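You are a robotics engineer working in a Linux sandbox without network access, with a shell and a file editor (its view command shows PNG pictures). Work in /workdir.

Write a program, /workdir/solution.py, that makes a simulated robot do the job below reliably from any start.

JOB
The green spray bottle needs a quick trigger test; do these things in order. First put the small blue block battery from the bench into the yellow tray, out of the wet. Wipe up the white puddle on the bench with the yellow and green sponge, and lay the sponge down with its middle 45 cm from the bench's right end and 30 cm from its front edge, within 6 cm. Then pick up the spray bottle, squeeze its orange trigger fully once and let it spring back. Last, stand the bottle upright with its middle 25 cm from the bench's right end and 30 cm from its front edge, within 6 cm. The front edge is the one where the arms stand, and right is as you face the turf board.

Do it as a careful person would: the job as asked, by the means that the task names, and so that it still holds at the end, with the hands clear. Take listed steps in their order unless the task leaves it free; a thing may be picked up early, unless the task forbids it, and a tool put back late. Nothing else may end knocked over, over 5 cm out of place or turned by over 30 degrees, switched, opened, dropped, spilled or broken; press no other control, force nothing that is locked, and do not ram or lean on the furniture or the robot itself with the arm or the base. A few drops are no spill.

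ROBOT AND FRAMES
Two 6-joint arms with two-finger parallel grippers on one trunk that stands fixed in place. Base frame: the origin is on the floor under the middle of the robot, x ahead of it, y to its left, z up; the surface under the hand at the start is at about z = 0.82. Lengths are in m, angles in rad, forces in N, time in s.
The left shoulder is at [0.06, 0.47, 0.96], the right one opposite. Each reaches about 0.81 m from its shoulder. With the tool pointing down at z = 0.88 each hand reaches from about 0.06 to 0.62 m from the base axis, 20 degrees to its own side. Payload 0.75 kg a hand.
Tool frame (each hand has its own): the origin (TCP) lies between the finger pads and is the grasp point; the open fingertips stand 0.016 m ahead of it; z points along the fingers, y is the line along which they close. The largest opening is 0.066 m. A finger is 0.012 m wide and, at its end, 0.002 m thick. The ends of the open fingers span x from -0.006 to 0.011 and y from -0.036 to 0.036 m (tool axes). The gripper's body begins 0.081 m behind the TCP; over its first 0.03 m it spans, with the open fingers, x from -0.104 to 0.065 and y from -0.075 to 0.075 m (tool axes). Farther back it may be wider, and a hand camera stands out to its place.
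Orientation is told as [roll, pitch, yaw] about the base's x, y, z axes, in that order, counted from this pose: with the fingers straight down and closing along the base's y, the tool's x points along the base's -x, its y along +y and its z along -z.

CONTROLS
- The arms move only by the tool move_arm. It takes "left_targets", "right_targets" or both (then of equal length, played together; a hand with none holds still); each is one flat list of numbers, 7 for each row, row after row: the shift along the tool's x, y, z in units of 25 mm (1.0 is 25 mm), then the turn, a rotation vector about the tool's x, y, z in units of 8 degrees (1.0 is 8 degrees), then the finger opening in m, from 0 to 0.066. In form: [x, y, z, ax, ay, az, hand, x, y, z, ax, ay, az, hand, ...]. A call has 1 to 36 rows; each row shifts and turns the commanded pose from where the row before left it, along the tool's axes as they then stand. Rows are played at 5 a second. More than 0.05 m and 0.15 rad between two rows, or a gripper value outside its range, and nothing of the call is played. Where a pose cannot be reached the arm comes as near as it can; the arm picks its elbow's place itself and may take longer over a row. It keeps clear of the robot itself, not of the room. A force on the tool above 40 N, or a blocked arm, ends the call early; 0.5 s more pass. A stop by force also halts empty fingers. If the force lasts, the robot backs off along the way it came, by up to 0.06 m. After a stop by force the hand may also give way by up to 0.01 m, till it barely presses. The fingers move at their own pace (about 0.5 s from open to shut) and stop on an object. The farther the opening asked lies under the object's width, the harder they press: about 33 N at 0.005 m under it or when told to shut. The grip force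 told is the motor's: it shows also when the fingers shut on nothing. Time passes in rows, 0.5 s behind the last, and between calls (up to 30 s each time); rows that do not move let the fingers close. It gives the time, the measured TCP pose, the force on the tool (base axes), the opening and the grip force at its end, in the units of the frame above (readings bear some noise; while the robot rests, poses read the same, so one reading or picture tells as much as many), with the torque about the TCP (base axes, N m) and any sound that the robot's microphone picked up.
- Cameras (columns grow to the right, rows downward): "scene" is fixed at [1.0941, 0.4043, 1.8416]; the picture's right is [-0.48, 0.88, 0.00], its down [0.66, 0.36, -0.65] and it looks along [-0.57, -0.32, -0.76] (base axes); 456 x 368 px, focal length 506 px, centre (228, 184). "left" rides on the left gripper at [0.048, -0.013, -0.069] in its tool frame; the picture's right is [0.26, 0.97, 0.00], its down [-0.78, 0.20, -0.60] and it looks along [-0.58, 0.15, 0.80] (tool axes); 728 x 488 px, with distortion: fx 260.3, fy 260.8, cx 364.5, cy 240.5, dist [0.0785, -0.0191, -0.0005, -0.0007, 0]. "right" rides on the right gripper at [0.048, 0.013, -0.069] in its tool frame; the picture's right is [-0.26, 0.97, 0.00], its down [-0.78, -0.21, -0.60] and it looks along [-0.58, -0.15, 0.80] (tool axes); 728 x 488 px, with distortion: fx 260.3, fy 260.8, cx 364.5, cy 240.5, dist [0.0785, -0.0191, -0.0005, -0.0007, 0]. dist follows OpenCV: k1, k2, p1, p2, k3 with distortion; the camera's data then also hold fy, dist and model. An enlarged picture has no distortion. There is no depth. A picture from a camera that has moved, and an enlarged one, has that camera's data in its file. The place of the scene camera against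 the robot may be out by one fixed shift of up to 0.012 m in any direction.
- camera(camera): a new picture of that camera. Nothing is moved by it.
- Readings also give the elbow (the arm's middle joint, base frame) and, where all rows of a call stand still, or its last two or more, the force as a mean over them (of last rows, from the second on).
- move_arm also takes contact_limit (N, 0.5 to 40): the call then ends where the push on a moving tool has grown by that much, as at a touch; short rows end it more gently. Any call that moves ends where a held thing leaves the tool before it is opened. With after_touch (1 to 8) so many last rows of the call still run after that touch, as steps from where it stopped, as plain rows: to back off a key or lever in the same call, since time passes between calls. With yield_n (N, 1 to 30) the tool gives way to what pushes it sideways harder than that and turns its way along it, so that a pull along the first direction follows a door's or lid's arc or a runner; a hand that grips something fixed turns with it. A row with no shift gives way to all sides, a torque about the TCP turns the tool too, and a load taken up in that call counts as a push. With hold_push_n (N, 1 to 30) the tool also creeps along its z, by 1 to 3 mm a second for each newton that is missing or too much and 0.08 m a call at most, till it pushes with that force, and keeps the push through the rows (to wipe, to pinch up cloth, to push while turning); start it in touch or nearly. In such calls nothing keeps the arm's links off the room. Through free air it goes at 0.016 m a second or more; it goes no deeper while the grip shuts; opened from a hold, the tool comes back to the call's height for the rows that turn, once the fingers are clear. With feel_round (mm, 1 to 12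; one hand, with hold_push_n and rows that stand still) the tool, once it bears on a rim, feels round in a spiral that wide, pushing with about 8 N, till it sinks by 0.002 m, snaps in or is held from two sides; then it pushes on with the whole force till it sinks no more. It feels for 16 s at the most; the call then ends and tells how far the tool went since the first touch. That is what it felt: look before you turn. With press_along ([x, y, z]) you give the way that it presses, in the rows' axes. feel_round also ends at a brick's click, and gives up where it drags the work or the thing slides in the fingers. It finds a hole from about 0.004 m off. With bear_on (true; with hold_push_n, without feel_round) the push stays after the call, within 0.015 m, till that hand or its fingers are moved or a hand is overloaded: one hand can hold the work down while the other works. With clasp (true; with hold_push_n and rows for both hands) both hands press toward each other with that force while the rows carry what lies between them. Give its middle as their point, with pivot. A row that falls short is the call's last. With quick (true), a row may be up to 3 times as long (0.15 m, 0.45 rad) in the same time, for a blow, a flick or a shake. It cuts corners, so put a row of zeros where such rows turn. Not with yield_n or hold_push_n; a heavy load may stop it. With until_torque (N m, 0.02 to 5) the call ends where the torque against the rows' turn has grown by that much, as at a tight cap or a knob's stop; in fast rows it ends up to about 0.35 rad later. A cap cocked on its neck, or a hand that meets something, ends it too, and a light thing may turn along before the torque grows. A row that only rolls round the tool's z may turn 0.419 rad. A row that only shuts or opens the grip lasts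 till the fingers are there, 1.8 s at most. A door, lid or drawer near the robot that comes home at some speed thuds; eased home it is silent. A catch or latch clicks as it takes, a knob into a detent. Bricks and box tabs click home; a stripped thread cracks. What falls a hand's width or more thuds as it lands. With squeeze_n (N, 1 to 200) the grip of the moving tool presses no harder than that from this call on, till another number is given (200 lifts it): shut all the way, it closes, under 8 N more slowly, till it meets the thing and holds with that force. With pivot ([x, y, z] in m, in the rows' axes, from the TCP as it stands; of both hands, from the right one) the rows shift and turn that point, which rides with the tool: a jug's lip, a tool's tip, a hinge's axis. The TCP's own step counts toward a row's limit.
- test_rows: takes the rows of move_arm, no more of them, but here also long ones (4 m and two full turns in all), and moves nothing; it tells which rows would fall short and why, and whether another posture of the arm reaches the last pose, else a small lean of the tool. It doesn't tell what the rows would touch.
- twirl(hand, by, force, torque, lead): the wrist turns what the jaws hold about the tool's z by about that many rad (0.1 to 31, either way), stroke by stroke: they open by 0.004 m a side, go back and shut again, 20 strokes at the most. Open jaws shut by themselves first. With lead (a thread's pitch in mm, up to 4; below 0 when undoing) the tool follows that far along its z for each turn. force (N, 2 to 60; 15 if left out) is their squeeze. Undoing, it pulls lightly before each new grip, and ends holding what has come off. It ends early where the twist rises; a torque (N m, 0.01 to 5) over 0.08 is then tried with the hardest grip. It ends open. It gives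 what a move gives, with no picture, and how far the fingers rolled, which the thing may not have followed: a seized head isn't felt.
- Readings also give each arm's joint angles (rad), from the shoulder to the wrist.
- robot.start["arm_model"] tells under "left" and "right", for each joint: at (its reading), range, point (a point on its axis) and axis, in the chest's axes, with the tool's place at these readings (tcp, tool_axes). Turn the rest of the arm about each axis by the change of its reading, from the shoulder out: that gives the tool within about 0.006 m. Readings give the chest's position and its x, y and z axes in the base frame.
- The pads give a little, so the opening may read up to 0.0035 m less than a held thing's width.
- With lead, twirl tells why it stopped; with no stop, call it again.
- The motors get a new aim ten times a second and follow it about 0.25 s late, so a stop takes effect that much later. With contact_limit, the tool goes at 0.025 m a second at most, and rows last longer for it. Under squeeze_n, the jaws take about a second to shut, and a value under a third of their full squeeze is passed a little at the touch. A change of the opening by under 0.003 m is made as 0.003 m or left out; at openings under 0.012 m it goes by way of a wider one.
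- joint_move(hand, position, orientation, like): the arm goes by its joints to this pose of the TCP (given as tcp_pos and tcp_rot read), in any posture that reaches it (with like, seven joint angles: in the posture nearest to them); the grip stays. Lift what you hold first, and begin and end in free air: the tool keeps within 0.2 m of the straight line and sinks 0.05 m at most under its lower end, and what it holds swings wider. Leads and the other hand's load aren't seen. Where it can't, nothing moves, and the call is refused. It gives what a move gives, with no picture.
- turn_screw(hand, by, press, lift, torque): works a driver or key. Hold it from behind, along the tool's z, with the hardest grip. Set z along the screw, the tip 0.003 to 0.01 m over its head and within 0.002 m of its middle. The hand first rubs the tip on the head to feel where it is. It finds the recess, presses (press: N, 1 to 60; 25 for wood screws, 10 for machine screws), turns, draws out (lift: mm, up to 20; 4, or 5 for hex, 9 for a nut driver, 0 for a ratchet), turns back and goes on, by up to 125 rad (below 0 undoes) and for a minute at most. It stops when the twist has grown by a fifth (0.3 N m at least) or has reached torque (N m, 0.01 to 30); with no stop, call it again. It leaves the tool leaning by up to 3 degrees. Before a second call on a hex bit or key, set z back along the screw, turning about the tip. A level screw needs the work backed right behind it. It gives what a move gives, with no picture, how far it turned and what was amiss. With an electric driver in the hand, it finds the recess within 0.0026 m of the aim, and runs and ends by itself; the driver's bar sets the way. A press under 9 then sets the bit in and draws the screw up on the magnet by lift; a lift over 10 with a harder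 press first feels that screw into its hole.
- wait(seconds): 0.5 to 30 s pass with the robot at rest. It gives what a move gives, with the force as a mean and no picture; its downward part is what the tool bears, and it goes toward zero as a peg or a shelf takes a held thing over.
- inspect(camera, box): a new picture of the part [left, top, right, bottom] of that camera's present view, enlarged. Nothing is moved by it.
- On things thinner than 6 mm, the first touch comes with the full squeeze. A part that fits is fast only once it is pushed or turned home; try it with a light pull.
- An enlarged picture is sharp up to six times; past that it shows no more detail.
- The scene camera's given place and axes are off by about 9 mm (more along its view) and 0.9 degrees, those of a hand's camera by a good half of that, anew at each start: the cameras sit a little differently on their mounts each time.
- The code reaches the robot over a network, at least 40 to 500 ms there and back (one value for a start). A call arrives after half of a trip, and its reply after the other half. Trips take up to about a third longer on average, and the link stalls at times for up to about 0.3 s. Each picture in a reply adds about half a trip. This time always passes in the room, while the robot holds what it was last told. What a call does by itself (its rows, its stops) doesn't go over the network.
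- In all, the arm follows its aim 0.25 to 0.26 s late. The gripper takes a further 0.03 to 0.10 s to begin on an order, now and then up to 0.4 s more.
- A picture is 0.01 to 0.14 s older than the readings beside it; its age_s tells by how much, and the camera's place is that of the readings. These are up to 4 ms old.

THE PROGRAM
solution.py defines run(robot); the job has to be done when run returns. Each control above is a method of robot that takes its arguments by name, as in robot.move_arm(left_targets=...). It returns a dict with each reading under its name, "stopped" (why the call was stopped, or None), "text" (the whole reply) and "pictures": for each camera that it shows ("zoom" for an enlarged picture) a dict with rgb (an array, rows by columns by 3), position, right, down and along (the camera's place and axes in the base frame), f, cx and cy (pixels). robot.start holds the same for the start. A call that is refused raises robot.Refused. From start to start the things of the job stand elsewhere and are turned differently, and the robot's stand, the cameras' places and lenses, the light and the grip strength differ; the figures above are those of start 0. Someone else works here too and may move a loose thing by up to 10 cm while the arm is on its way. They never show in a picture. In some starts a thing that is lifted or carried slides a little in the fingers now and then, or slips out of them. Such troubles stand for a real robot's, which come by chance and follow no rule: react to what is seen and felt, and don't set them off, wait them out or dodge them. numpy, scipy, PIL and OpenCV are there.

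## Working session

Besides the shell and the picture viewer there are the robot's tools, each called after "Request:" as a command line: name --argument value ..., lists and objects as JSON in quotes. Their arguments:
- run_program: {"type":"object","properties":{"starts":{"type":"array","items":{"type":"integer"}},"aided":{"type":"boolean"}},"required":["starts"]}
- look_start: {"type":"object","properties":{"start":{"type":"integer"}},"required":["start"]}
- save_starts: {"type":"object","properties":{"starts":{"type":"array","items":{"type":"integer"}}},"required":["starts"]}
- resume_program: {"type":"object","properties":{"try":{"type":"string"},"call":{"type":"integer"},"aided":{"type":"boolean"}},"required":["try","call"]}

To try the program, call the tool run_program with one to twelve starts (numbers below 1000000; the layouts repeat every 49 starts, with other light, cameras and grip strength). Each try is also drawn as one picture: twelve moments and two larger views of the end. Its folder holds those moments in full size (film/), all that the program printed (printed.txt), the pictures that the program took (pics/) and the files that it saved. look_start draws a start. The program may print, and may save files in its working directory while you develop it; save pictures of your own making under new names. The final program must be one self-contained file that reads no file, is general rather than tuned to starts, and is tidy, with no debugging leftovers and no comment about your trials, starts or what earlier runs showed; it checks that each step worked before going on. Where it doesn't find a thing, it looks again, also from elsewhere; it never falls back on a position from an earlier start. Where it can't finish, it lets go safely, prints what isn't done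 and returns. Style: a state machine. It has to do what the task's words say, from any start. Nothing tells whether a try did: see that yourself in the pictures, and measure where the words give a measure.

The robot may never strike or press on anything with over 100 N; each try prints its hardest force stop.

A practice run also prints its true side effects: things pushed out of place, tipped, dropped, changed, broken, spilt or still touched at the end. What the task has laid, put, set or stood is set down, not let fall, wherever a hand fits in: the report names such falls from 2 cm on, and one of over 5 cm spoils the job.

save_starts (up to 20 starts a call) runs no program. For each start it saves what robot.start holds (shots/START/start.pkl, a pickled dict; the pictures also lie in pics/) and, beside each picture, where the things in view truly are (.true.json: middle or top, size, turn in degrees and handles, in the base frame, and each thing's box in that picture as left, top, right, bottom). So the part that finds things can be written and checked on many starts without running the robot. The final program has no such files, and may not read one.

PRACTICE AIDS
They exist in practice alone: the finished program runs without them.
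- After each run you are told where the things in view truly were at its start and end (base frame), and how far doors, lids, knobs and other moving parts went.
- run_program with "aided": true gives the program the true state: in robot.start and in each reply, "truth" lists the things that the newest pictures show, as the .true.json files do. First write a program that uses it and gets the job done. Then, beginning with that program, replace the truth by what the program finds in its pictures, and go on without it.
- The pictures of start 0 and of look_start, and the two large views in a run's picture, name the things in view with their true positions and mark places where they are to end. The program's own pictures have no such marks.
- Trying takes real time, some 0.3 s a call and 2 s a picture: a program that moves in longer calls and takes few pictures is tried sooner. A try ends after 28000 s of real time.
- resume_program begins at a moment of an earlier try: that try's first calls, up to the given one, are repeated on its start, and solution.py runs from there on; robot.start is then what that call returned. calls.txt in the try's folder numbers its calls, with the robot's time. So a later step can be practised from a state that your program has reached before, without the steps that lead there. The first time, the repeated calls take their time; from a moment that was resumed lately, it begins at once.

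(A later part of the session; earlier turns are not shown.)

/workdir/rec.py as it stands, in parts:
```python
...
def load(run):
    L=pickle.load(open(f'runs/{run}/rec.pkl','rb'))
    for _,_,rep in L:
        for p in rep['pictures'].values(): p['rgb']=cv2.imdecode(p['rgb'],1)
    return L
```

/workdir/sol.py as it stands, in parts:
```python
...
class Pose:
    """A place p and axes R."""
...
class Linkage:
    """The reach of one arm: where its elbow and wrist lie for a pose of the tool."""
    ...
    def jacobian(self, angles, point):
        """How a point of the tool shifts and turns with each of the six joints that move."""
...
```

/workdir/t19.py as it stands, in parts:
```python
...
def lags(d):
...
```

```bash
cd /workdir; for d in runs/019_start1 runs/019_start6 runs/016_start2; do echo == $d; grep -hE "^(pressed|stroke|still)" $d/log.txt | tr '\n' ';'; echo; done; cat > t27.py <<'E'
import numpy as np
A=np.load('lagdata.npy')
# columns: start,left,reach,dq(6),lag(6),q1,q3,q5,bottle
for j in range(6):
    m=np.abs(A[:,3+j])>.006
    r=A[m,2]; sg=np.sign(A[m,3+j]); y=A[m,9+j]
    for name,X in (('const',[np.ones_like(r),sg]),('lin',[np.ones_like(r),sg,r-.45]),('lin+band',[np.ones_like(r),sg,r-.45,sg*(r-.45)]),('quad',[np.ones_like(r),sg,np.maximum(r-.3,0)**2]),('quad+band',[np.ones_like(r),sg,np.maximum(r-.3,0)**2,sg*np.maximum(r-.3,0)**2,A[m,18]]),
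        ('q1',[np.ones_like(r),sg,A[m,15],sg*A[m,15],A[m,18]])):
        X=np.array(X).T; w=np.ones(len(y))
        for _ in range(10):
            c=np.linalg.lstsq(X*w[:,None],y*w,rcond=None)[0]; e=y-X@c; w=1/np.sqrt(1+(e/.005)**2)
        if j in(1,2) or name=='const': print(j,m.sum(),name,np.round(1000*c,1),'mad',round(1000*np.median(np.abs(e)),1),'p90',round(1000*np.quantile(np.abs(e),.9),1))
E
python3 t27.py
```

```text
== runs/019_start1
pressed -0.01;stroke [ 2.3 -2.7 12.2];stroke [ 4.2 -0.4  9.2];stroke [ 6.3  1.5 -7.8];stroke [ 7.2  3.3 -8.2];stroke [ 6.6  3.9 -9.2];stroke [ 2.3  1.8 -8.9];stroke [-0.8 -1.9 -8.3];stroke [ 5. -4. 10.];stroke [ 4.6 -2.3 12.2];stroke [ 7.6  3.  -8.2];still wet 48 1.0;pressed -0.01;stroke [ 1.9 -1.1  1.7];stroke [ 3.5  1.  -6.4];stroke [ 5.5  2.  -8.3];stroke [ 4.6  3.6 -8.2];stroke [ 4.2  5.1 -8.7];stroke [ 2.9  4.4 -8.8];stroke [ 0.2  2.4 -9.2];stroke [ 0.4  0.6 -9. ];stroke [ 3.8 -1.9  2.4];stroke [ 5.5  2.2 -6.4];still wet 0 1.0;
== runs/019_start6
pressed -0.004;stroke [-2.5 -2.6 -3.1];stroke [2.7 0.2 1.2];stroke [2.5 0.6 0.1];stroke [3.6 1.2 0.4];stroke [ 5.4  2.5 -2.4];stroke [-0.6  0.1 -3.2];stroke [-1.3 -0.4 -3.2];stroke [-2.1 -2.1 -2.6];stroke [ 0.826 -0.478  0.4  ];stroke [2.5 1.4 1.2];still wet 0 1.0;
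== runs/016_start2
pressed -0.004;stroke [ 2.3 -0.6  0.5];stroke [-0.7  0.1 -2.5];stroke [-2.5 -2.1 -2.3];stroke [ 0.5 -1.6  0.9];stroke [ 0.9 -2.   0.9];stroke [ 0.6 -0.6  1.2];stroke [ 1.3 -1.4  0.5];stroke [ 1.5  1.8 -2.1];stroke [ 0.4  1.8 -2.7];stroke [-2.9 -2.4 -1.8];still wet 0 1.0;
0 316 const [0.2 2.4] mad 1.9 p90 4.3
1 440 const [-10.2  19. ] mad 6.7 p90 17.9
1 440 lin [ -5.2  17.9 -75.5] mad 5.2 p90 15.7
1 440 lin+band [ -5.   16.5 -69.   32.7] mad 4.3 p90 14.2
1 440 quad [   0.3   18.3 -190.9] mad 4.6 p90 16.1
1 440 quad+band [   0.6   14.5 -181.8   78.1  -11.7] mad 3.7 p90 13.6
1 440 q1 [ -2.4  16.1 -18.3   9.  -12.1] mad 3.9 p90 15.2
2 506 const [-4.1  7.6] mad 3.6 p90 10.8
2 506 lin [-3.8  7.6 -6.8] mad 3.6 p90 11.2
2 506 lin+band [-3.8  7.7 -6.9 -1.8] mad 3.7 p90 11.1
2 506 quad [ -3.6   7.6 -10.4] mad 3.6 p90 11.0
2 506 quad+band [ -3.7   8.2 -14.2 -14.2   6.6] mad 3.7 p90 10.4
2 506 q1 [-4.   7.9 -1.3 -1.1  6.4] mad 3.7 p90 10.6
3 475 const [-1.4  2.8] mad 9.1 p90 24.1
4 496 const [-2.   3.7] mad 4.2 p90 10.6
5 509 const [0.7 2.9] mad 6.7 p90 18.5
```

```bash
cd /workdir; cat t19.py t20.py; grep -n -B12 -A22 "^pressed" runs/019_start1/log.txt | head -50 | cut -c1-170
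```

```text
from dev import *
import glob
def lags(d):
    L=pickle.load(open(d+'/rec.pkl','rb')); s=L[0][2]
    chest=Pose(s['chest position'],np.array(s['chest axes']).T)
    lk={h:Linkage(s['arm_model'][h],chest) for h in('left','right')}
    aim={h:tcp(s,h) for h in lk}; out=[]
    for n,(name,kw,rep) in enumerate(L):
        if name=='move_arm' and rep['stopped']: aim={h:tcp(rep,h) for h in lk}; continue
        if name=='joint_move':
            aim[kw['hand']]=Pose(kw['position'],Rotation.from_euler('xyz',kw['orientation']).as_matrix()@TOOL_DOWN); continue
        if name!='move_arm': continue
        h='left' if 'left_targets' in kw else 'right'
        for r in np.reshape(kw[h+'_targets'],(-1,7)): aim[h]=aim[h]*Pose(r[:3]*.025,turn(r[3:6]*np.radians(8)))
        rd=tcp(rep,h)
        if rep['stopped'] or 'out of reach' in rep['text']: aim[h]=rd; continue
        q=rep[h+'_joint angles']; J=lk[h].jacobian(q,rd.p)
        out.append((n,h,np.array(q),np.linalg.solve(J,gap(aim[h],rd)),-J.T@np.r_[rep[h+'_ft_force'],rep[h+'_ft_torque']],rd,aim[h],rep))
    return out
if __name__=='__main__':
  for d in sorted(glob.glob('runs/01[5-9]*')):
    o=lags(d)
    for h in ('left','right'):
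        A=np.array([r[3] for r in o if r[1]==h and abs(r[2][5])>.3]); T=np.array([r[4] for r in o if r[1]==h and abs(r[2][5])>.3])
        s=''
        for j in (0,1,2,4):
            k,b=np.polyfit(A[:,j],T[:,j],1); res=np.std(T[:,j]-k*A[:,j]-b)
            s+=f' | j{j} k{k:.0f} b{b:.2f} r{res:.2f} T[{np.percentile(T[:,j],5):.1f},{np.percentile(T[:,j],95):.1f}]'
        print(d[5:],h[0],s)
  for r in lags('runs/016_start6'):
    if 120<r[0]<139: print(r[0],r[2][[1,3]],'lag',(1000*r[3]).round(),'tau',r[4].round(1),'aim',r[6].p,'read',r[5].p)
from t19 import *
import sys
d='runs/'+sys.argv[1]
L=pickle.load(open(d+'/rec.pkl','rb'))
o={r[0]:r for r in lags(d)}
for n,(name,kw,rep) in enumerate(L):
    if not int(sys.argv[2])<=n<=int(sys.argv[3]): continue
    if n in o:
        r=o[n]; print(n,r[1][0],len(kw[r[1]+'_targets'])//7,'q',r[2][[1,3]],'aim-read',(1000*(r[6].p-r[5].p)).round(),'lag',(1000*r[3]).round(),rep['stopped'] or '', 'z',r[5].p[2], 'Fz',r[7][r[1]+'_ft_force'][2])
    elif name=='move_arm': print(n,'STOP',list(kw)[0],rep['stopped'],rep['left_tcp_pos'],rep['right_tcp_pos'],[l for l in rep['text'].split('\n') if 'reach' in l])
    elif name!='camera': print(n,name)
74-wipe plan 0.025 120.0 [[0.31, -0.038], [0.411, 0.021], [0.388, 0.025], [0.369, 0.027], [0.356, 0.011], [0.357, -0.01], [0.375, -0.025], [0.396, -0.019], [0.405, -0.002
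75-  #57 81.4 l 12  [0.3074, -0.0282, 0.8638] F [-7.3, 14.6, 0.6] w 0.046 5.7 
76-  #58 camera {'camera': 'left'}
77-in hand sponge 0.519 [ 1.6 -0.8  1.2] [-0.5  2.6 -1.8]
78-  #59 82.8 l 3  [0.3095, -0.0319, 0.8586] F [-5.5, 10.8, 3.1] w 0.046 5.5 
79-  #60 84.0 l 3  [0.3112, -0.0363, 0.8748] F [-0.3, -2.4, -7.1] w 0.046 5.5 
80-  #61 85.5 l 4  [0.3116, -0.0351, 0.8613] F [-0.9, 3.2, 2.5] w 0.046 5.1 
81-  #62 87.1 l 5  [0.3101, -0.0333, 0.8507] F [1.0, -0.7, 4.6] w 0.046 5.0 
82-  #63 88.3 l 3  [0.3095, -0.0326, 0.8442] F [-5.6, 12.0, 3.3] w 0.046 5.5 
83-  #64 89.5 l 3  [0.3094, -0.0334, 0.8421] F [-1.5, 2.3, 6.0] w 0.046 5.9 
84-  #65 90.9 l 4  [0.3103, -0.0348, 0.8398] F [1.6, -1.9, 9.1] w 0.046 5.9 
85-  #66 92.3 l 4  [0.3106, -0.0359, 0.8378] F [-2.3, 1.8, 9.8] w 0.046 6.7 
86:pressed -0.01
87-  #67 96.5 l 18  [0.4129, 0.0209, 0.8604] F [-3.0, 2.6, -4.1] w 0.046 5.4 
88-stroke [ 2.3 -2.7 12.2]
89-  #68 98.5 l 7  [0.3914, 0.0275, 0.8574] F [2.4, -1.1, -7.8] w 0.046 5.7 
90-stroke [ 4.2 -0.4  9.2]
91-  #69 100.3 l 6  [0.3748, 0.0312, 0.8404] F [5.0, -2.9, 6.0] w 0.046 6.1 
92-stroke [ 6.3  1.5 -7.8]
93-  #70 102.1 l 6  [0.3622, 0.0174, 0.84] F [-6.4, 13.0, 5.1] w 0.046 5.7 
94-stroke [ 7.2  3.3 -8.2]
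95-  #71 103.9 l 6  [0.363, -0.0037, 0.839] F [-7.5, 15.7, 4.7] w 0.046 6.3 
96-stroke [ 6.6  3.9 -9.2]
97-  #72 105.5 l 5  [0.3761, -0.0205, 0.8393] F [-11.1, 14.4, 5.6] w 0.046 6.4 
98-stroke [ 2.3  1.8 -8.9]
99-  #73 107.1 l 5  [0.3941, -0.0179, 0.8399] F [-11.8, 13.3, 4.4] w 0.046 5.5 
100-stroke [-0.8 -1.9 -8.3]
101-  #74 108.9 l 6  [0.409, -0.0031, 0.8582] F [12.3, -17.1, -5.0] w 0.046 5.6 
102-stroke [ 5. -4. 10.]
103-  #75 110.9 l 7  [0.4152, 0.0213, 0.8604] F [10.7, -16.1, -4.2] w 0.046 5.4 
104-stroke [ 4.6 -2.3 12.2]
105-  #76 113.7 l 11  [0.364, -0.0046, 0.84] F [2.8, -0.6, 6.6] w 0.046 6.0 
106-stroke [ 7.6  3.  -8.2]
107-  #77 115.7 l 7  [0.3674, -0.0096, 0.8791] F [-1.1, -0.4, -9.2] w 0.046 5.2 
108-  #78 camera {'camera': 'left'}
--
114-still wet 48 1.0
115-wipe plan 0.003 130.0 [[0.37, -0.013], [0.418, 0.027], [0.415, 0.029], [0.412, 0.028], [0.411, 0.025], [0.412, 0.022], [0.415, 0.02], [0.418, 0.022], [0.419, 0.024], 
116-  #83 127.5 l 11  [0.3706, -0.0031, 0.8451] F [11.0, -17.4, -5.0] w 0.046 5.3 
117-  #84 camera {'camera': 'left'}
118-in hand sponge 0.452 [ 1.4 -1.5 -1.1] [-4.6  4.1 -2. ]
119-  #85 129.3 l 5  [0.3707, -0.0132, 0.8713] F [10.3, -16.3, -4.0] w 0.046 5.8 
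120-  #86 130.7 l 4  [0.3693, -0.0095, 0.86] F [2.2, -2.5, 5.1] w 0.046 5.6 
121-  #87 132.1 l 4  [0.3703, -0.0096, 0.8518] F [0.2, 0.5, 5.0] w 0.046 5.6 
122-  #88 133.5 l 4  [0.3693, -0.0091, 0.8466] F [1.5, -1.7, 5.3] w 0.046 5.0 
123-  #89 134.8 l 3  [0.3693, -0.0104, 0.8429] F [1.8, -1.1, 6.6] w 0.046 6.2 
124-  #90 136.2 l 4  [0.3702, -0.011, 0.8407] F [-0.6, 0.7, 7.3] w 0.046 6.1 
125-  #91 137.6 l 4  [0.3701, -0.0116, 0.8385] F [-1.1, 1.2, 9.3] w 0.046 6.6 
126:pressed -0.01
127-  #92 140.4 l 11  [0.4189, 0.0285, 0.8499] F [1.8, -4.4, -6.5] w 0.046 5.4 
```

```bash
cd /workdir; python3 t20.py 019_start1 55 78; python3 t19.py 2>/dev/null | head -40 | cut -c1-220
```

```text
55 l 6 q [0.33 1.89] aim-read [ 0. -9. 17.] lag [ -0. -44. -10.  16. -11. -13.]  z 0.8732 Fz -9.3
57 l 12 q [0.538 1.538] aim-read [ 1. -7.  9.] lag [ -5.  -3. -25.  40.   5. -32.]  z 0.8638 Fz 0.6
59 l 3 q [0.555 1.532] aim-read [ 1. -7.  9.] lag [ -6.  -5. -20.  44.  -4. -32.]  z 0.8586 Fz 3.1
60 l 3 q [0.531 1.525] aim-read [  3. -10.  33.] lag [ -3. -47. -18.  26.  -3. -16.]  z 0.8748 Fz -7.1
61 l 4 q [0.555 1.525] aim-read [-4. -6.  7.] lag [  4.  -7. -11.  36.   3. -22.]  z 0.8613 Fz 2.5
62 l 5 q [0.571 1.536] aim-read [-3. -5.  5.] lag [  2.  -6.  -7.  35.  -3. -19.]  z 0.8507 Fz 4.6
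63 l 3 q [0.583 1.536] aim-read [-2. -8. 10.] lag [  3.  -9. -11.  29. -12. -17.]  z 0.8442 Fz 3.3
64 l 3 q [0.585 1.541] aim-read [-3. -5.  4.] lag [  3.  -4.  -3.  26. -11. -10.]  z 0.8421 Fz 6.0
65 l 4 q [0.59  1.543] aim-read [-3. -4.  1.] lag [  2.  -0.  -4.  33.  -4. -22.]  z 0.8398 Fz 9.1
66 l 4 q [0.595 1.545] aim-read [-3. -3. -1.] lag [  3.   4.  -4.  28.  -4. -15.]  z 0.8378 Fz 9.8
67 l 18 q [0.567 1.518] aim-read [ 3. -7. 21.] lag [ -1. -30. -10.  29.  -4. -17.]  z 0.8604 Fz -4.1
68 l 7 q [0.52  1.613] aim-read [-0. -9. 26.] lag [  5. -43.  -3.  26.  -7. -15.]  z 0.8574 Fz -7.8
69 l 6 q [0.52  1.674] aim-read [-7. -5.  1.] lag [ 10.  -1.  -0.  37.   3. -19.]  z 0.8404 Fz 6.0
70 l 6 q [0.534 1.648] aim-read [-6. -9.  4.] lag [ 13.   0. -11.  33.  -3. -15.]  z 0.84 Fz 5.1
71 l 6 q [0.585 1.559] aim-read [ -6. -10.   5.] lag [ 11.   1. -17.  43.   2. -23.]  z 0.839 Fz 4.7
72 l 5 q [0.646 1.443] aim-read [ 1. -6.  5.] lag [ -2.   4. -21.  33.   4. -17.]  z 0.8393 Fz 5.6
73 l 5 q [0.67  1.396] aim-read [ 4. -2.  4.] lag [ -8.   0. -12.  22.  -1. -14.]  z 0.8399 Fz 4.4
74 l 6 q [0.616 1.438] aim-read [ 2. -5. 29.] lag [ -3. -48.  -3.  31.   3. -18.]  z 0.8582 Fz -5.0
75 l 7 q [0.567 1.52 ] aim-read [ 2. -5. 26.] lag [ -2. -44.  -2.  30.  -1. -14.]  z 0.8604 Fz -4.2
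76 l 11 q [0.586 1.552] aim-read [-8. -6.  1.] lag [15. -1. -3. 23.  0. -2.]  z 0.84 Fz 6.6
77 l 7 q [0.529 1.518] aim-read [ 2. -8. 33.] lag [  0. -50. -13.  27.  -0. -16.]  z 0.8791 Fz -9.2
015_start4 l  | j0 k66 b0.13 r0.64 T[-0.9,1.4] | j1 k83 b0.36 r2.02 T[-4.7,3.8] | j2 k220 b-0.31 r2.65 T[-5.6,4.7] | j4 k10 b-0.43 r2.13 T[-3.8,3.4]
015_start4 r  | j0 k14 b-0.07 r0.47 T[-0.7,0.9] | j1 k43 b-1.11 r2.71 T[-5.8,2.0] | j2 k415 b0.24 r2.93 T[-9.1,5.7] | j4 k-107 b-0.37 r3.17 T[-5.0,4.8]
016_start0 l  | j0 k64 b0.16 r0.80 T[-1.0,1.6] | j1 k77 b0.79 r2.19 T[-4.7,4.7] | j2 k199 b-0.53 r2.97 T[-6.0,5.2] | j4 k-36 b-0.22 r2.26 T[-4.6,3.4]
016_start0 r  | j0 k40 b0.10 r0.74 T[-1.1,1.3] | j1 k43 b-0.67 r2.65 T[-6.3,2.8] | j2 k308 b-1.50 r3.55 T[-7.0,5.2] | j4 k-76 b-0.33 r3.27 T[-5.3,4.5]
016_start1 l  | j0 k3 b-0.21 r0.74 T[-1.8,0.7] | j1 k93 b0.38 r1.94 T[-3.8,5.0] | j2 k271 b-0.54 r2.09 T[-5.4,3.5] | j4 k-11 b-0.92 r1.94 T[-3.5,2.1]
016_start1 r  | j0 k-13 b0.28 r0.31 T[-0.2,0.8] | j1 k-87 b-0.86 r1.37 T[-3.7,0.6] | j2 k449 b0.42 r2.54 T[-6.8,4.2] | j4 k210 b-2.89 r2.89 T[-5.1,2.7]
016_start2 l  | j0 k97 b-0.05 r0.60 T[-1.1,1.0] | j1 k74 b0.43 r2.35 T[-5.1,4.1] | j2 k348 b0.53 r2.29 T[-6.2,5.2] | j4 k-84 b-0.47 r2.29 T[-4.1,3.2]
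016_start2 r  | j0 k13 b0.02 r0.60 T[-1.0,1.2] | j1 k-19 b-2.07 r1.90 T[-4.7,0.5] | j2 k305 b-1.00 r3.62 T[-8.1,6.0] | j4 k-165 b-0.55 r3.48 T[-4.9,5.6]
016_start3 l  | j0 k110 b0.02 r0.61 T[-1.2,1.6] | j1 k100 b0.48 r1.97 T[-4.7,4.8] | j2 k160 b-0.45 r2.61 T[-5.8,4.0] | j4 k-10 b-0.48 r1.87 T[-4.5,2.2]
016_start3 r  | j0 k16 b-0.17 r0.57 T[-1.0,0.5] | j1 k39 b-1.00 r2.37 T[-5.6,2.3] | j2 k365 b0.92 r1.73 T[-7.8,4.2] | j4 k-205 b-0.86 r2.73 T[-5.1,4.3]
016_start5 l  | j0 k4 b0.02 r0.30 T[-0.4,0.5] | j1 k-66 b-0.82 r1.17 T[-3.7,0.6] | j2 k246 b0.17 r3.77 T[-7.0,5.0] | j4 k13 b-0.46 r3.36 T[-5.4,3.5]
016_start5 r  | j0 k7 b-0.22 r0.42 T[-0.9,0.5] | j1 k-46 b-0.49 r0.82 T[-2.8,0.4] | j2 k220 b1.10 r3.49 T[-6.1,4.1] | j4 k92 b-1.47 r3.02 T[-4.6,2.9]
016_start6 l  | j0 k4 b0.11 r0.53 T[-0.6,1.1] | j1 k-4 b-1.14 r2.69 T[-5.2,3.8] | j2 k93 b-1.95 r4.47 T[-7.4,6.1] | j4 k28 b-1.58 r3.58 T[-5.8,5.1]
016_start6 r  | j0 k5 b-0.31 r0.52 T[-1.3,0.4] | j1 k-9 b-0.62 r1.72 T[-3.4,2.8] | j2 k3 b-0.72 r4.60 T[-6.0,5.7] | j4 k1 b-0.47 r3.61 T[-4.9,5.3]
```

```bash
cd /workdir; cat > t28.py <<'E'
from t19 import *
seqs=[]
for d in sorted(glob.glob('runs/01[569]*')):
    if d.endswith('016_start6') or d.endswith('016_start5'): continue
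    L=pickle.load(open(d+'/rec.pkl','rb')); o=lags(d); s=L[0][2]
    chest=Pose(s['chest position'],np.array(s['chest axes']).T)
    for H in('left','right'):
        lk=Linkage(s['arm_model'][H],chest); last=None; rows=[]
        for n,h,q,lag,tau,rd,aim,rep in o:
            if h!=H: continue
            kw=L[n][1]; R=np.reshape(kw[h+'_targets'],(-1,7))
            if last is not None and n-last[1]<4 and np.linalg.norm(R[-1,:3])*25<4 and np.abs(R[:,:6]).sum()>0 and rd.p[2]>.856 and abs(q[5])>.25:
                dq=np.delete(q-last[0],2); J=lk.jacobian(q,rd.p)
                lev=[lk.jacobian(q,rd([x,0,z]))[2] for x,z in((0,0),(-.02,-.1),(-.02,-.2))]
                bot=rep[h+'_gripper_force']>10 and abs(rep[h+'_grip_width']-.0237)<.001
                rows.append(dict(dq=dq,lag=lag,J=J,lev=lev,reach=np.linalg.norm((rd.p-lk.shoulder)[:2]),bot=bot,q=q))
            last=(q,n)
        seqs.append((d,H,rows))
pickle.dump(seqs,open('lagseq.pkl','wb')); print(sum(len(s[2]) for s in seqs))
E
python3 t28.py; cat > t29.py <<'E'
import pickle,numpy as np
np.set_printoptions(suppress=True,linewidth=200)
S=pickle.load(open('lagseq.pkl','rb'))
rows=[r for s in S for r in s[2]]
def fit(X,y):
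    w=np.ones(len(y))
    for _ in range(15):
        c=np.linalg.lstsq(X*w[:,None],y*w,rcond=None)[0]; e=y-X@c; w=1/np.sqrt(1+(e/.004)**2)
    return c,e
for j in range(6):
    R=[r for r in rows if abs(r['dq'][j])>.005]
    y=np.array([r['lag'][j] for r in R]); sg=np.array([np.sign(r['dq'][j]) for r in R])
    for k in range(3):
        lev=np.array([r['lev'][k][j] for r in R])
        c,e=fit(np.column_stack([np.ones(len(y)),lev,sg]),y)
        print(j,k,len(y),np.round(1000*c,1),'mad',round(1000*np.median(np.abs(e)),1),'p90',round(1000*np.quantile(np.abs(e),.9),1),'lev',lev.mean().round(3),lev.std().round(3))
E
python3 t29.py
```

```text
634
0 0 363 [0.2 0.  2.7] mad 1.8 p90 4.3 lev 0.0 0.0
0 1 363 [0.2 0.  2.7] mad 1.8 p90 4.3 lev 0.0 0.0
0 2 363 [0.2 0.  2.7] mad 1.8 p90 4.3 lev 0.0 0.0
1 0 471 [26.2 69.2 18.4] mad 5.1 p90 15.8 lev -0.518 0.094
1 1 471 [23.3 67.3 18.8] mad 4.9 p90 15.9 lev -0.486 0.086
1 2 471 [22.9 73.3 19. ] mad 4.5 p90 17.4 lev -0.44 0.08
2 0 529 [ 1.5 16.7  7.5] mad 3.6 p90 10.9 lev -0.353 0.044
2 1 529 [-1.6  8.6  7.6] mad 3.6 p90 10.7 lev -0.32 0.031
2 2 529 [-17.6 -48.7   7.6] mad 3.7 p90 10.2 lev -0.275 0.024
3 0 517 [ -2.3 -21.8   3.7] mad 9.5 p90 24.8 lev 0.002 0.044
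3 1 517 [ -2.2 -36.9   3.7] mad 9.5 p90 24.7 lev 0.002 0.028
3 2 517 [  -2.2 -208.8    3.5] mad 9.5 p90 24.9 lev 0.001 0.007
4 0 544 [ -2.5 -10.7   3.5] mad 4.0 p90 10.3 lev -0.074 0.052
4 1 544 [ -2.8 -23.3   3.5] mad 4.0 p90 10.3 lev -0.048 0.031
4 2 544 [  -2.9 -128.2    3.7] mad 4.0 p90 10.5 lev -0.011 0.008
5 0 531 [    1.5 -3038.3     3.2] mad 7.0 p90 20.0 lev 0.0 0.0
5 1 531 [  1.3 683.8   3.2] mad 6.7 p90 19.4 lev 0.001 0.001
5 2 531 [  1.3 708.    3.2] mad 6.8 p90 19.4 lev 0.001 0.001
```

```bash
cd /workdir; cat > t30.py <<'E'
import pickle,numpy as np,itertools
np.set_printoptions(suppress=True,linewidth=200)
S=pickle.load(open('lagseq.pkl','rb'))
def sim(g1,g2,a,clip=.02):
    E=[[] for _ in range(6)]
    for d,H,rows in S:
        lead=np.array([[-0.0025,-0.017,-0.011,-0.004,-0.006,-0.003],[0.003,0.016,0.004,0.003,0.001,0.003]])
        for r in rows:
            sag=np.zeros(6); sag[1]=-a*max(0,r['reach']-.3)**2
            for k in np.flatnonzero(np.abs(r['dq'])>.004):
                w=int(r['dq'][k]>0); e=r['lag'][k]-sag[k]-lead[w,k]; E[k].append(e); e=np.clip(e,-clip,clip)
                lead[w,k]+=g1*e; lead[1-w,k]+=g2*e
    return [(np.mean(np.abs(e))*1000) for e in E]
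for g1,g2 in((0,0),(.3,0),(.6,0),(.3,.3),(.4,.2),(.5,.25),(.6,.3),(.6,.45),(.6,.6),(.8,.4),(.8,.7)):
    print(g1,g2,np.round(sim(g1,g2,.17),1))
for a in(0,.1,.14,.17,.2,.25): print(a,np.round(sim(.5,.25,a),1))
for c in(.008,.012,.02,.05): print(c,np.round(sim(.6,.3,.17,c),1))
E
python3 t30.py
```

```text
0 0 [ 2.2  7.2  5.1 11.7  4.9  8.8]
0.3 0 [1.8 5.5 4.3 7.1 4.2 6.3]
0.6 0 [1.9 5.3 4.5 7.2 4.4 6.7]
0.3 0.3 [1.8 5.9 4.2 7.  4.  6.3]
0.4 0.2 [1.8 5.2 4.3 6.8 4.1 6.3]
0.5 0.25 [1.8 5.2 4.3 6.8 4.1 6.4]
0.6 0.3 [1.9 5.2 4.4 6.9 4.2 6.6]
0.6 0.45 [1.9 5.2 4.4 6.8 4.1 6.6]
0.6 0.6 [1.9 6.  4.4 7.2 4.2 6.7]
0.8 0.4 [2.  5.3 4.7 7.2 4.4 7. ]
0.8 0.7 [1.9 5.5 4.7 7.  4.4 6.9]
0 [1.8 6.4 4.3 6.8 4.1 6.4]
0.1 [1.8 5.3 4.3 6.8 4.1 6.4]
0.14 [1.8 5.2 4.3 6.8 4.1 6.4]
0.17 [1.8 5.2 4.3 6.8 4.1 6.4]
0.2 [1.8 5.2 4.3 6.8 4.1 6.4]
0.25 [1.8 5.5 4.3 6.8 4.1 6.4]
0.008 [1.9 5.2 4.3 6.9 4.2 6.4]
0.012 [1.9 5.1 4.3 6.8 4.2 6.5]
0.02 [1.9 5.2 4.4 6.9 4.2 6.6]
0.05 [1.9 5.2 4.4 7.  4.2 6.6]
```

```bash
cd /workdir; grep -h -B6 -A4 "^leave sponge" runs/019*/log.txt | cut -c1-150 | head -60; grep -h "^in hand sponge" runs/019*/log.txt runs/016*/log.txt| head -50 | cut -c1-100
```

```text
  #113 168.5 l 4  [0.5408, 0.0539, 0.8441] F [2.3, -1.7, 4.7] w 0.046 5.9 
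  #114 169.9 l 4  [0.5418, 0.0537, 0.8415] F [2.8, -2.6, 7.1] w 0.046 5.8 
  #115 171.5 l 5  [0.5427, 0.0536, 0.8396] F [-2.4, 0.8, 7.3] w 0.046 6.6 
  #116 172.9 l 3  [0.5419, 0.0542, 0.8347] F [1.9, -1.7, 6.7] w 0.066 0.0 
  #117 175.7 l 11  [0.5463, 0.0512, 0.8828] F [0.6, -0.6, -7.8] w 0.066 0.1 
  #118 177.1 l 3  [0.5467, 0.0508, 0.8854] F [8.7, -7.2, -5.4] w 0.044 0.0 
leave sponge False 0.044
  #119 179.3 l 3  [0.547, 0.0512, 0.8856] F [3.8, -3.3, 1.4] w 0.066 0.0 
  #120 180.9 l 5  [0.5421, 0.0514, 0.9155] F [0.6, -0.1, -8.1] w 0.066 0.0 
  #121 camera {'camera': 'left'}
locate sponge [0.543 0.052] moved [ 1.4 -0.3] -0.585 score 8.4 err [-0.3 -0.7  6. ] [-2.4 -1.1  0.6]
--
  #101 185.9 l 3  [0.5369, 0.0496, 0.8478] F [3.3, -3.9, 8.4] w 0.044 6.5 
  #102 187.3 l 3  [0.5376, 0.0495, 0.8462] F [1.5, -0.8, 10.1] w 0.044 7.1 
  #103 189.0 l 4  [0.5384, 0.0488, 0.8446] F [5.7, -5.0, 13.3] w 0.044 7.6 
  #104 191.0 l 3  [0.5383, 0.048, 0.8454] F [-0.7, -0.1, 0.3] w 0.066 0.0 
  #105 193.9 l 10  [0.5384, 0.0472, 0.8801] F [-2.4, 2.0, -9.5] w 0.066 0.0 
  #106 195.5 l 3  [0.5401, 0.0485, 0.8832] F [-3.1, 2.5, -8.7] w 0.044 0.1 
leave sponge False 0.044
  #107 197.1 l 3  [0.5405, 0.0482, 0.8845] F [-0.9, 0.5, -6.9] w 0.066 0.0 
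  #108 199.0 l 5  [0.5384, 0.0491, 0.9155] F [-1.4, 0.0, -9.8] w 0.066 0.1 
  #109 camera {'camera': 'left'}
locate sponge [0.537 0.045] moved [-1.2 -2.7] -1.2 score 8.5 err [-1.6 -1.5 -0.5] [ 1.   0.4 -1.5]
in hand sponge 0.464 [ 1.6 -1.9 -0.9] [-5.1  2.8 -2.4]
in hand sponge 0.519 [ 1.6 -0.8  1.2] [-0.5  2.6 -1.8]
in hand sponge 0.449 [ 1.6 -1.7 -0.9] [-4.8  3.5 -2.1]
in hand sponge 0.452 [ 1.4 -1.5 -1.1] [-4.6  4.1 -2. ]
in hand sponge 0.459 [ 1.6 -1.8 -1. ] [-4.8  3.6 -2.5]
in hand sponge 0.453 [ 1.6 -1.8 -0.7] [-3.5  3.7 -3.1]
in hand sponge 0.57 [3.4 2.  3.9] [ 0.8  1.6 -0.6]
in hand sponge 0.55 [3.4 1.8 3.9] [ 0.1  1.4 -0.7]
in hand sponge 0.556 [3.2 1.9 3.7] [ 0.   1.4 -0.5]
in hand sponge 0.535 [3.4 1.8 4.1] [ 0.6  1.4 -1.1]
in hand sponge 0.532 [3.4 1.8 4.1] [ 0.6  1.4 -1.3]
in hand sponge 0.541 [3.5 1.9 4.2] [ 0.6  1.4 -1. ]
in hand sponge 0.521 [3.3 2.2 4.3] [ 1.1  1.5 -0.3]
in hand sponge 0.554 [3.4 1.8 4.4] [ 0.8  1.5 -1.1]
in hand sponge 0.516 [3.3 2.  4.1] [ 0.5  1.3 -0.4]
in hand sponge 0.519 [3.4 1.7 4.3] [ 0.5  1.5 -1.3]
in hand sponge 0.513 [3.3 2.1 4.3] [ 1.   1.4 -0.5]
in hand sponge 0.508 [3.4 1.8 4.4] [ 1.2  1.4 -1.3]
in hand sponge 0.529 [3.3 2.1 4.2] [ 0.7  1.4 -0.4]
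in hand sponge 0.538 [3.3 1.7 4.2] [ 0.4  1.5 -1.1]
in hand sponge 0.492 [3.3 2.  4.1] [ 0.4  1.3 -0.3]
in hand sponge 0.503 [3.3 1.7 4.3] [ 0.5  1.5 -1.1]
in hand sponge 0.535 [3.3 2.  4.2] [ 0.5  1.4 -0.4]
in hand sponge 0.558 [3.2 1.8 4.5] [ 0.7  1.6 -1.1]
in hand sponge 0.514 [3.3 1.9 4.2] [ 0.3  1.4 -0.5]
in hand sponge 0.487 [3.3 1.8 4.2] [ 0.6  1.5 -1. ]
in hand sponge 0.529 [3.2 2.  4.3] [ 0.6  1.5 -0.4]
in hand sponge 0.582 [2.7 1.3 0. ] [-0.7  3.5 -0.9]
in hand sponge 0.597 [ 2.6  1.4 -0. ] [-1.4  3.6 -1.5]
in hand sponge 0.52 [ 2.7  1.3 -0.3] [-1.1  2.8 -0.8]
in hand sponge 0.564 [2.7 1.4 0.2] [-0.8  3.4 -0.3]
in hand sponge 0.485 [ 2.6  1.  -1.3] [-4.5  1.9  0.7]
in hand sponge 0.582 [2.7 1.4 0.2] [-0.6  3.4 -0.6]
in hand sponge 0.513 [ 2.7  0.9 -1. ] [-4.4  1.5  0.5]
in hand sponge 0.56 [2.7 1.4 0.1] [-0.6  3.3 -0.5]
in hand sponge 0.515 [ 2.6  0.9 -1.1] [-4.3  1.7  0.6]
in hand sponge 0.595 [2.7 1.3 0.2] [-0.8  3.3 -0.8]
in hand sponge 0.488 [ 2.6  0.9 -1.2] [-4.4  1.7  0.6]
in hand sponge 0.582 [2.7 1.4 0.2] [-0.6  3.3 -0.7]
in hand sponge 0.545 [ 2.7  1.3 -0.3] [-1.   2.9 -1. ]
in hand sponge 0.597 [2.7 1.3 0.1] [-0.5  3.2 -0.7]
in hand sponge 0.645 [ 2.6 -0.  -2.6] [-5.   0.5 -1.9]
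in hand sponge 0.574 [2.7 1.3 0.1] [ 0.1  3.  -1.2]
in hand sponge 0.507 [ 2.6  1.  -1.1] [-4.3  1.8  0.7]
in hand sponge 0.604 [ 2.7  1.2 -0. ] [-0.7  3.1 -1. ]
in hand sponge 0.505 [ 2.6  0.9 -1. ] [-4.2  1.6  0.5]
in hand sponge 0.589 [2.7 1.3 0.3] [-0.4  3.3 -0.8]
in hand sponge 0.503 [ 2.5  0.9 -1.1] [-4.4  1.7  0.6]
in hand sponge 0.558 [ 1.2 -1.3  2.9] [-1.   2.8 -1.8]
in hand sponge 0.511 [ 1.  -1.4  3.7] [-1.3  3.  -1.4]
```

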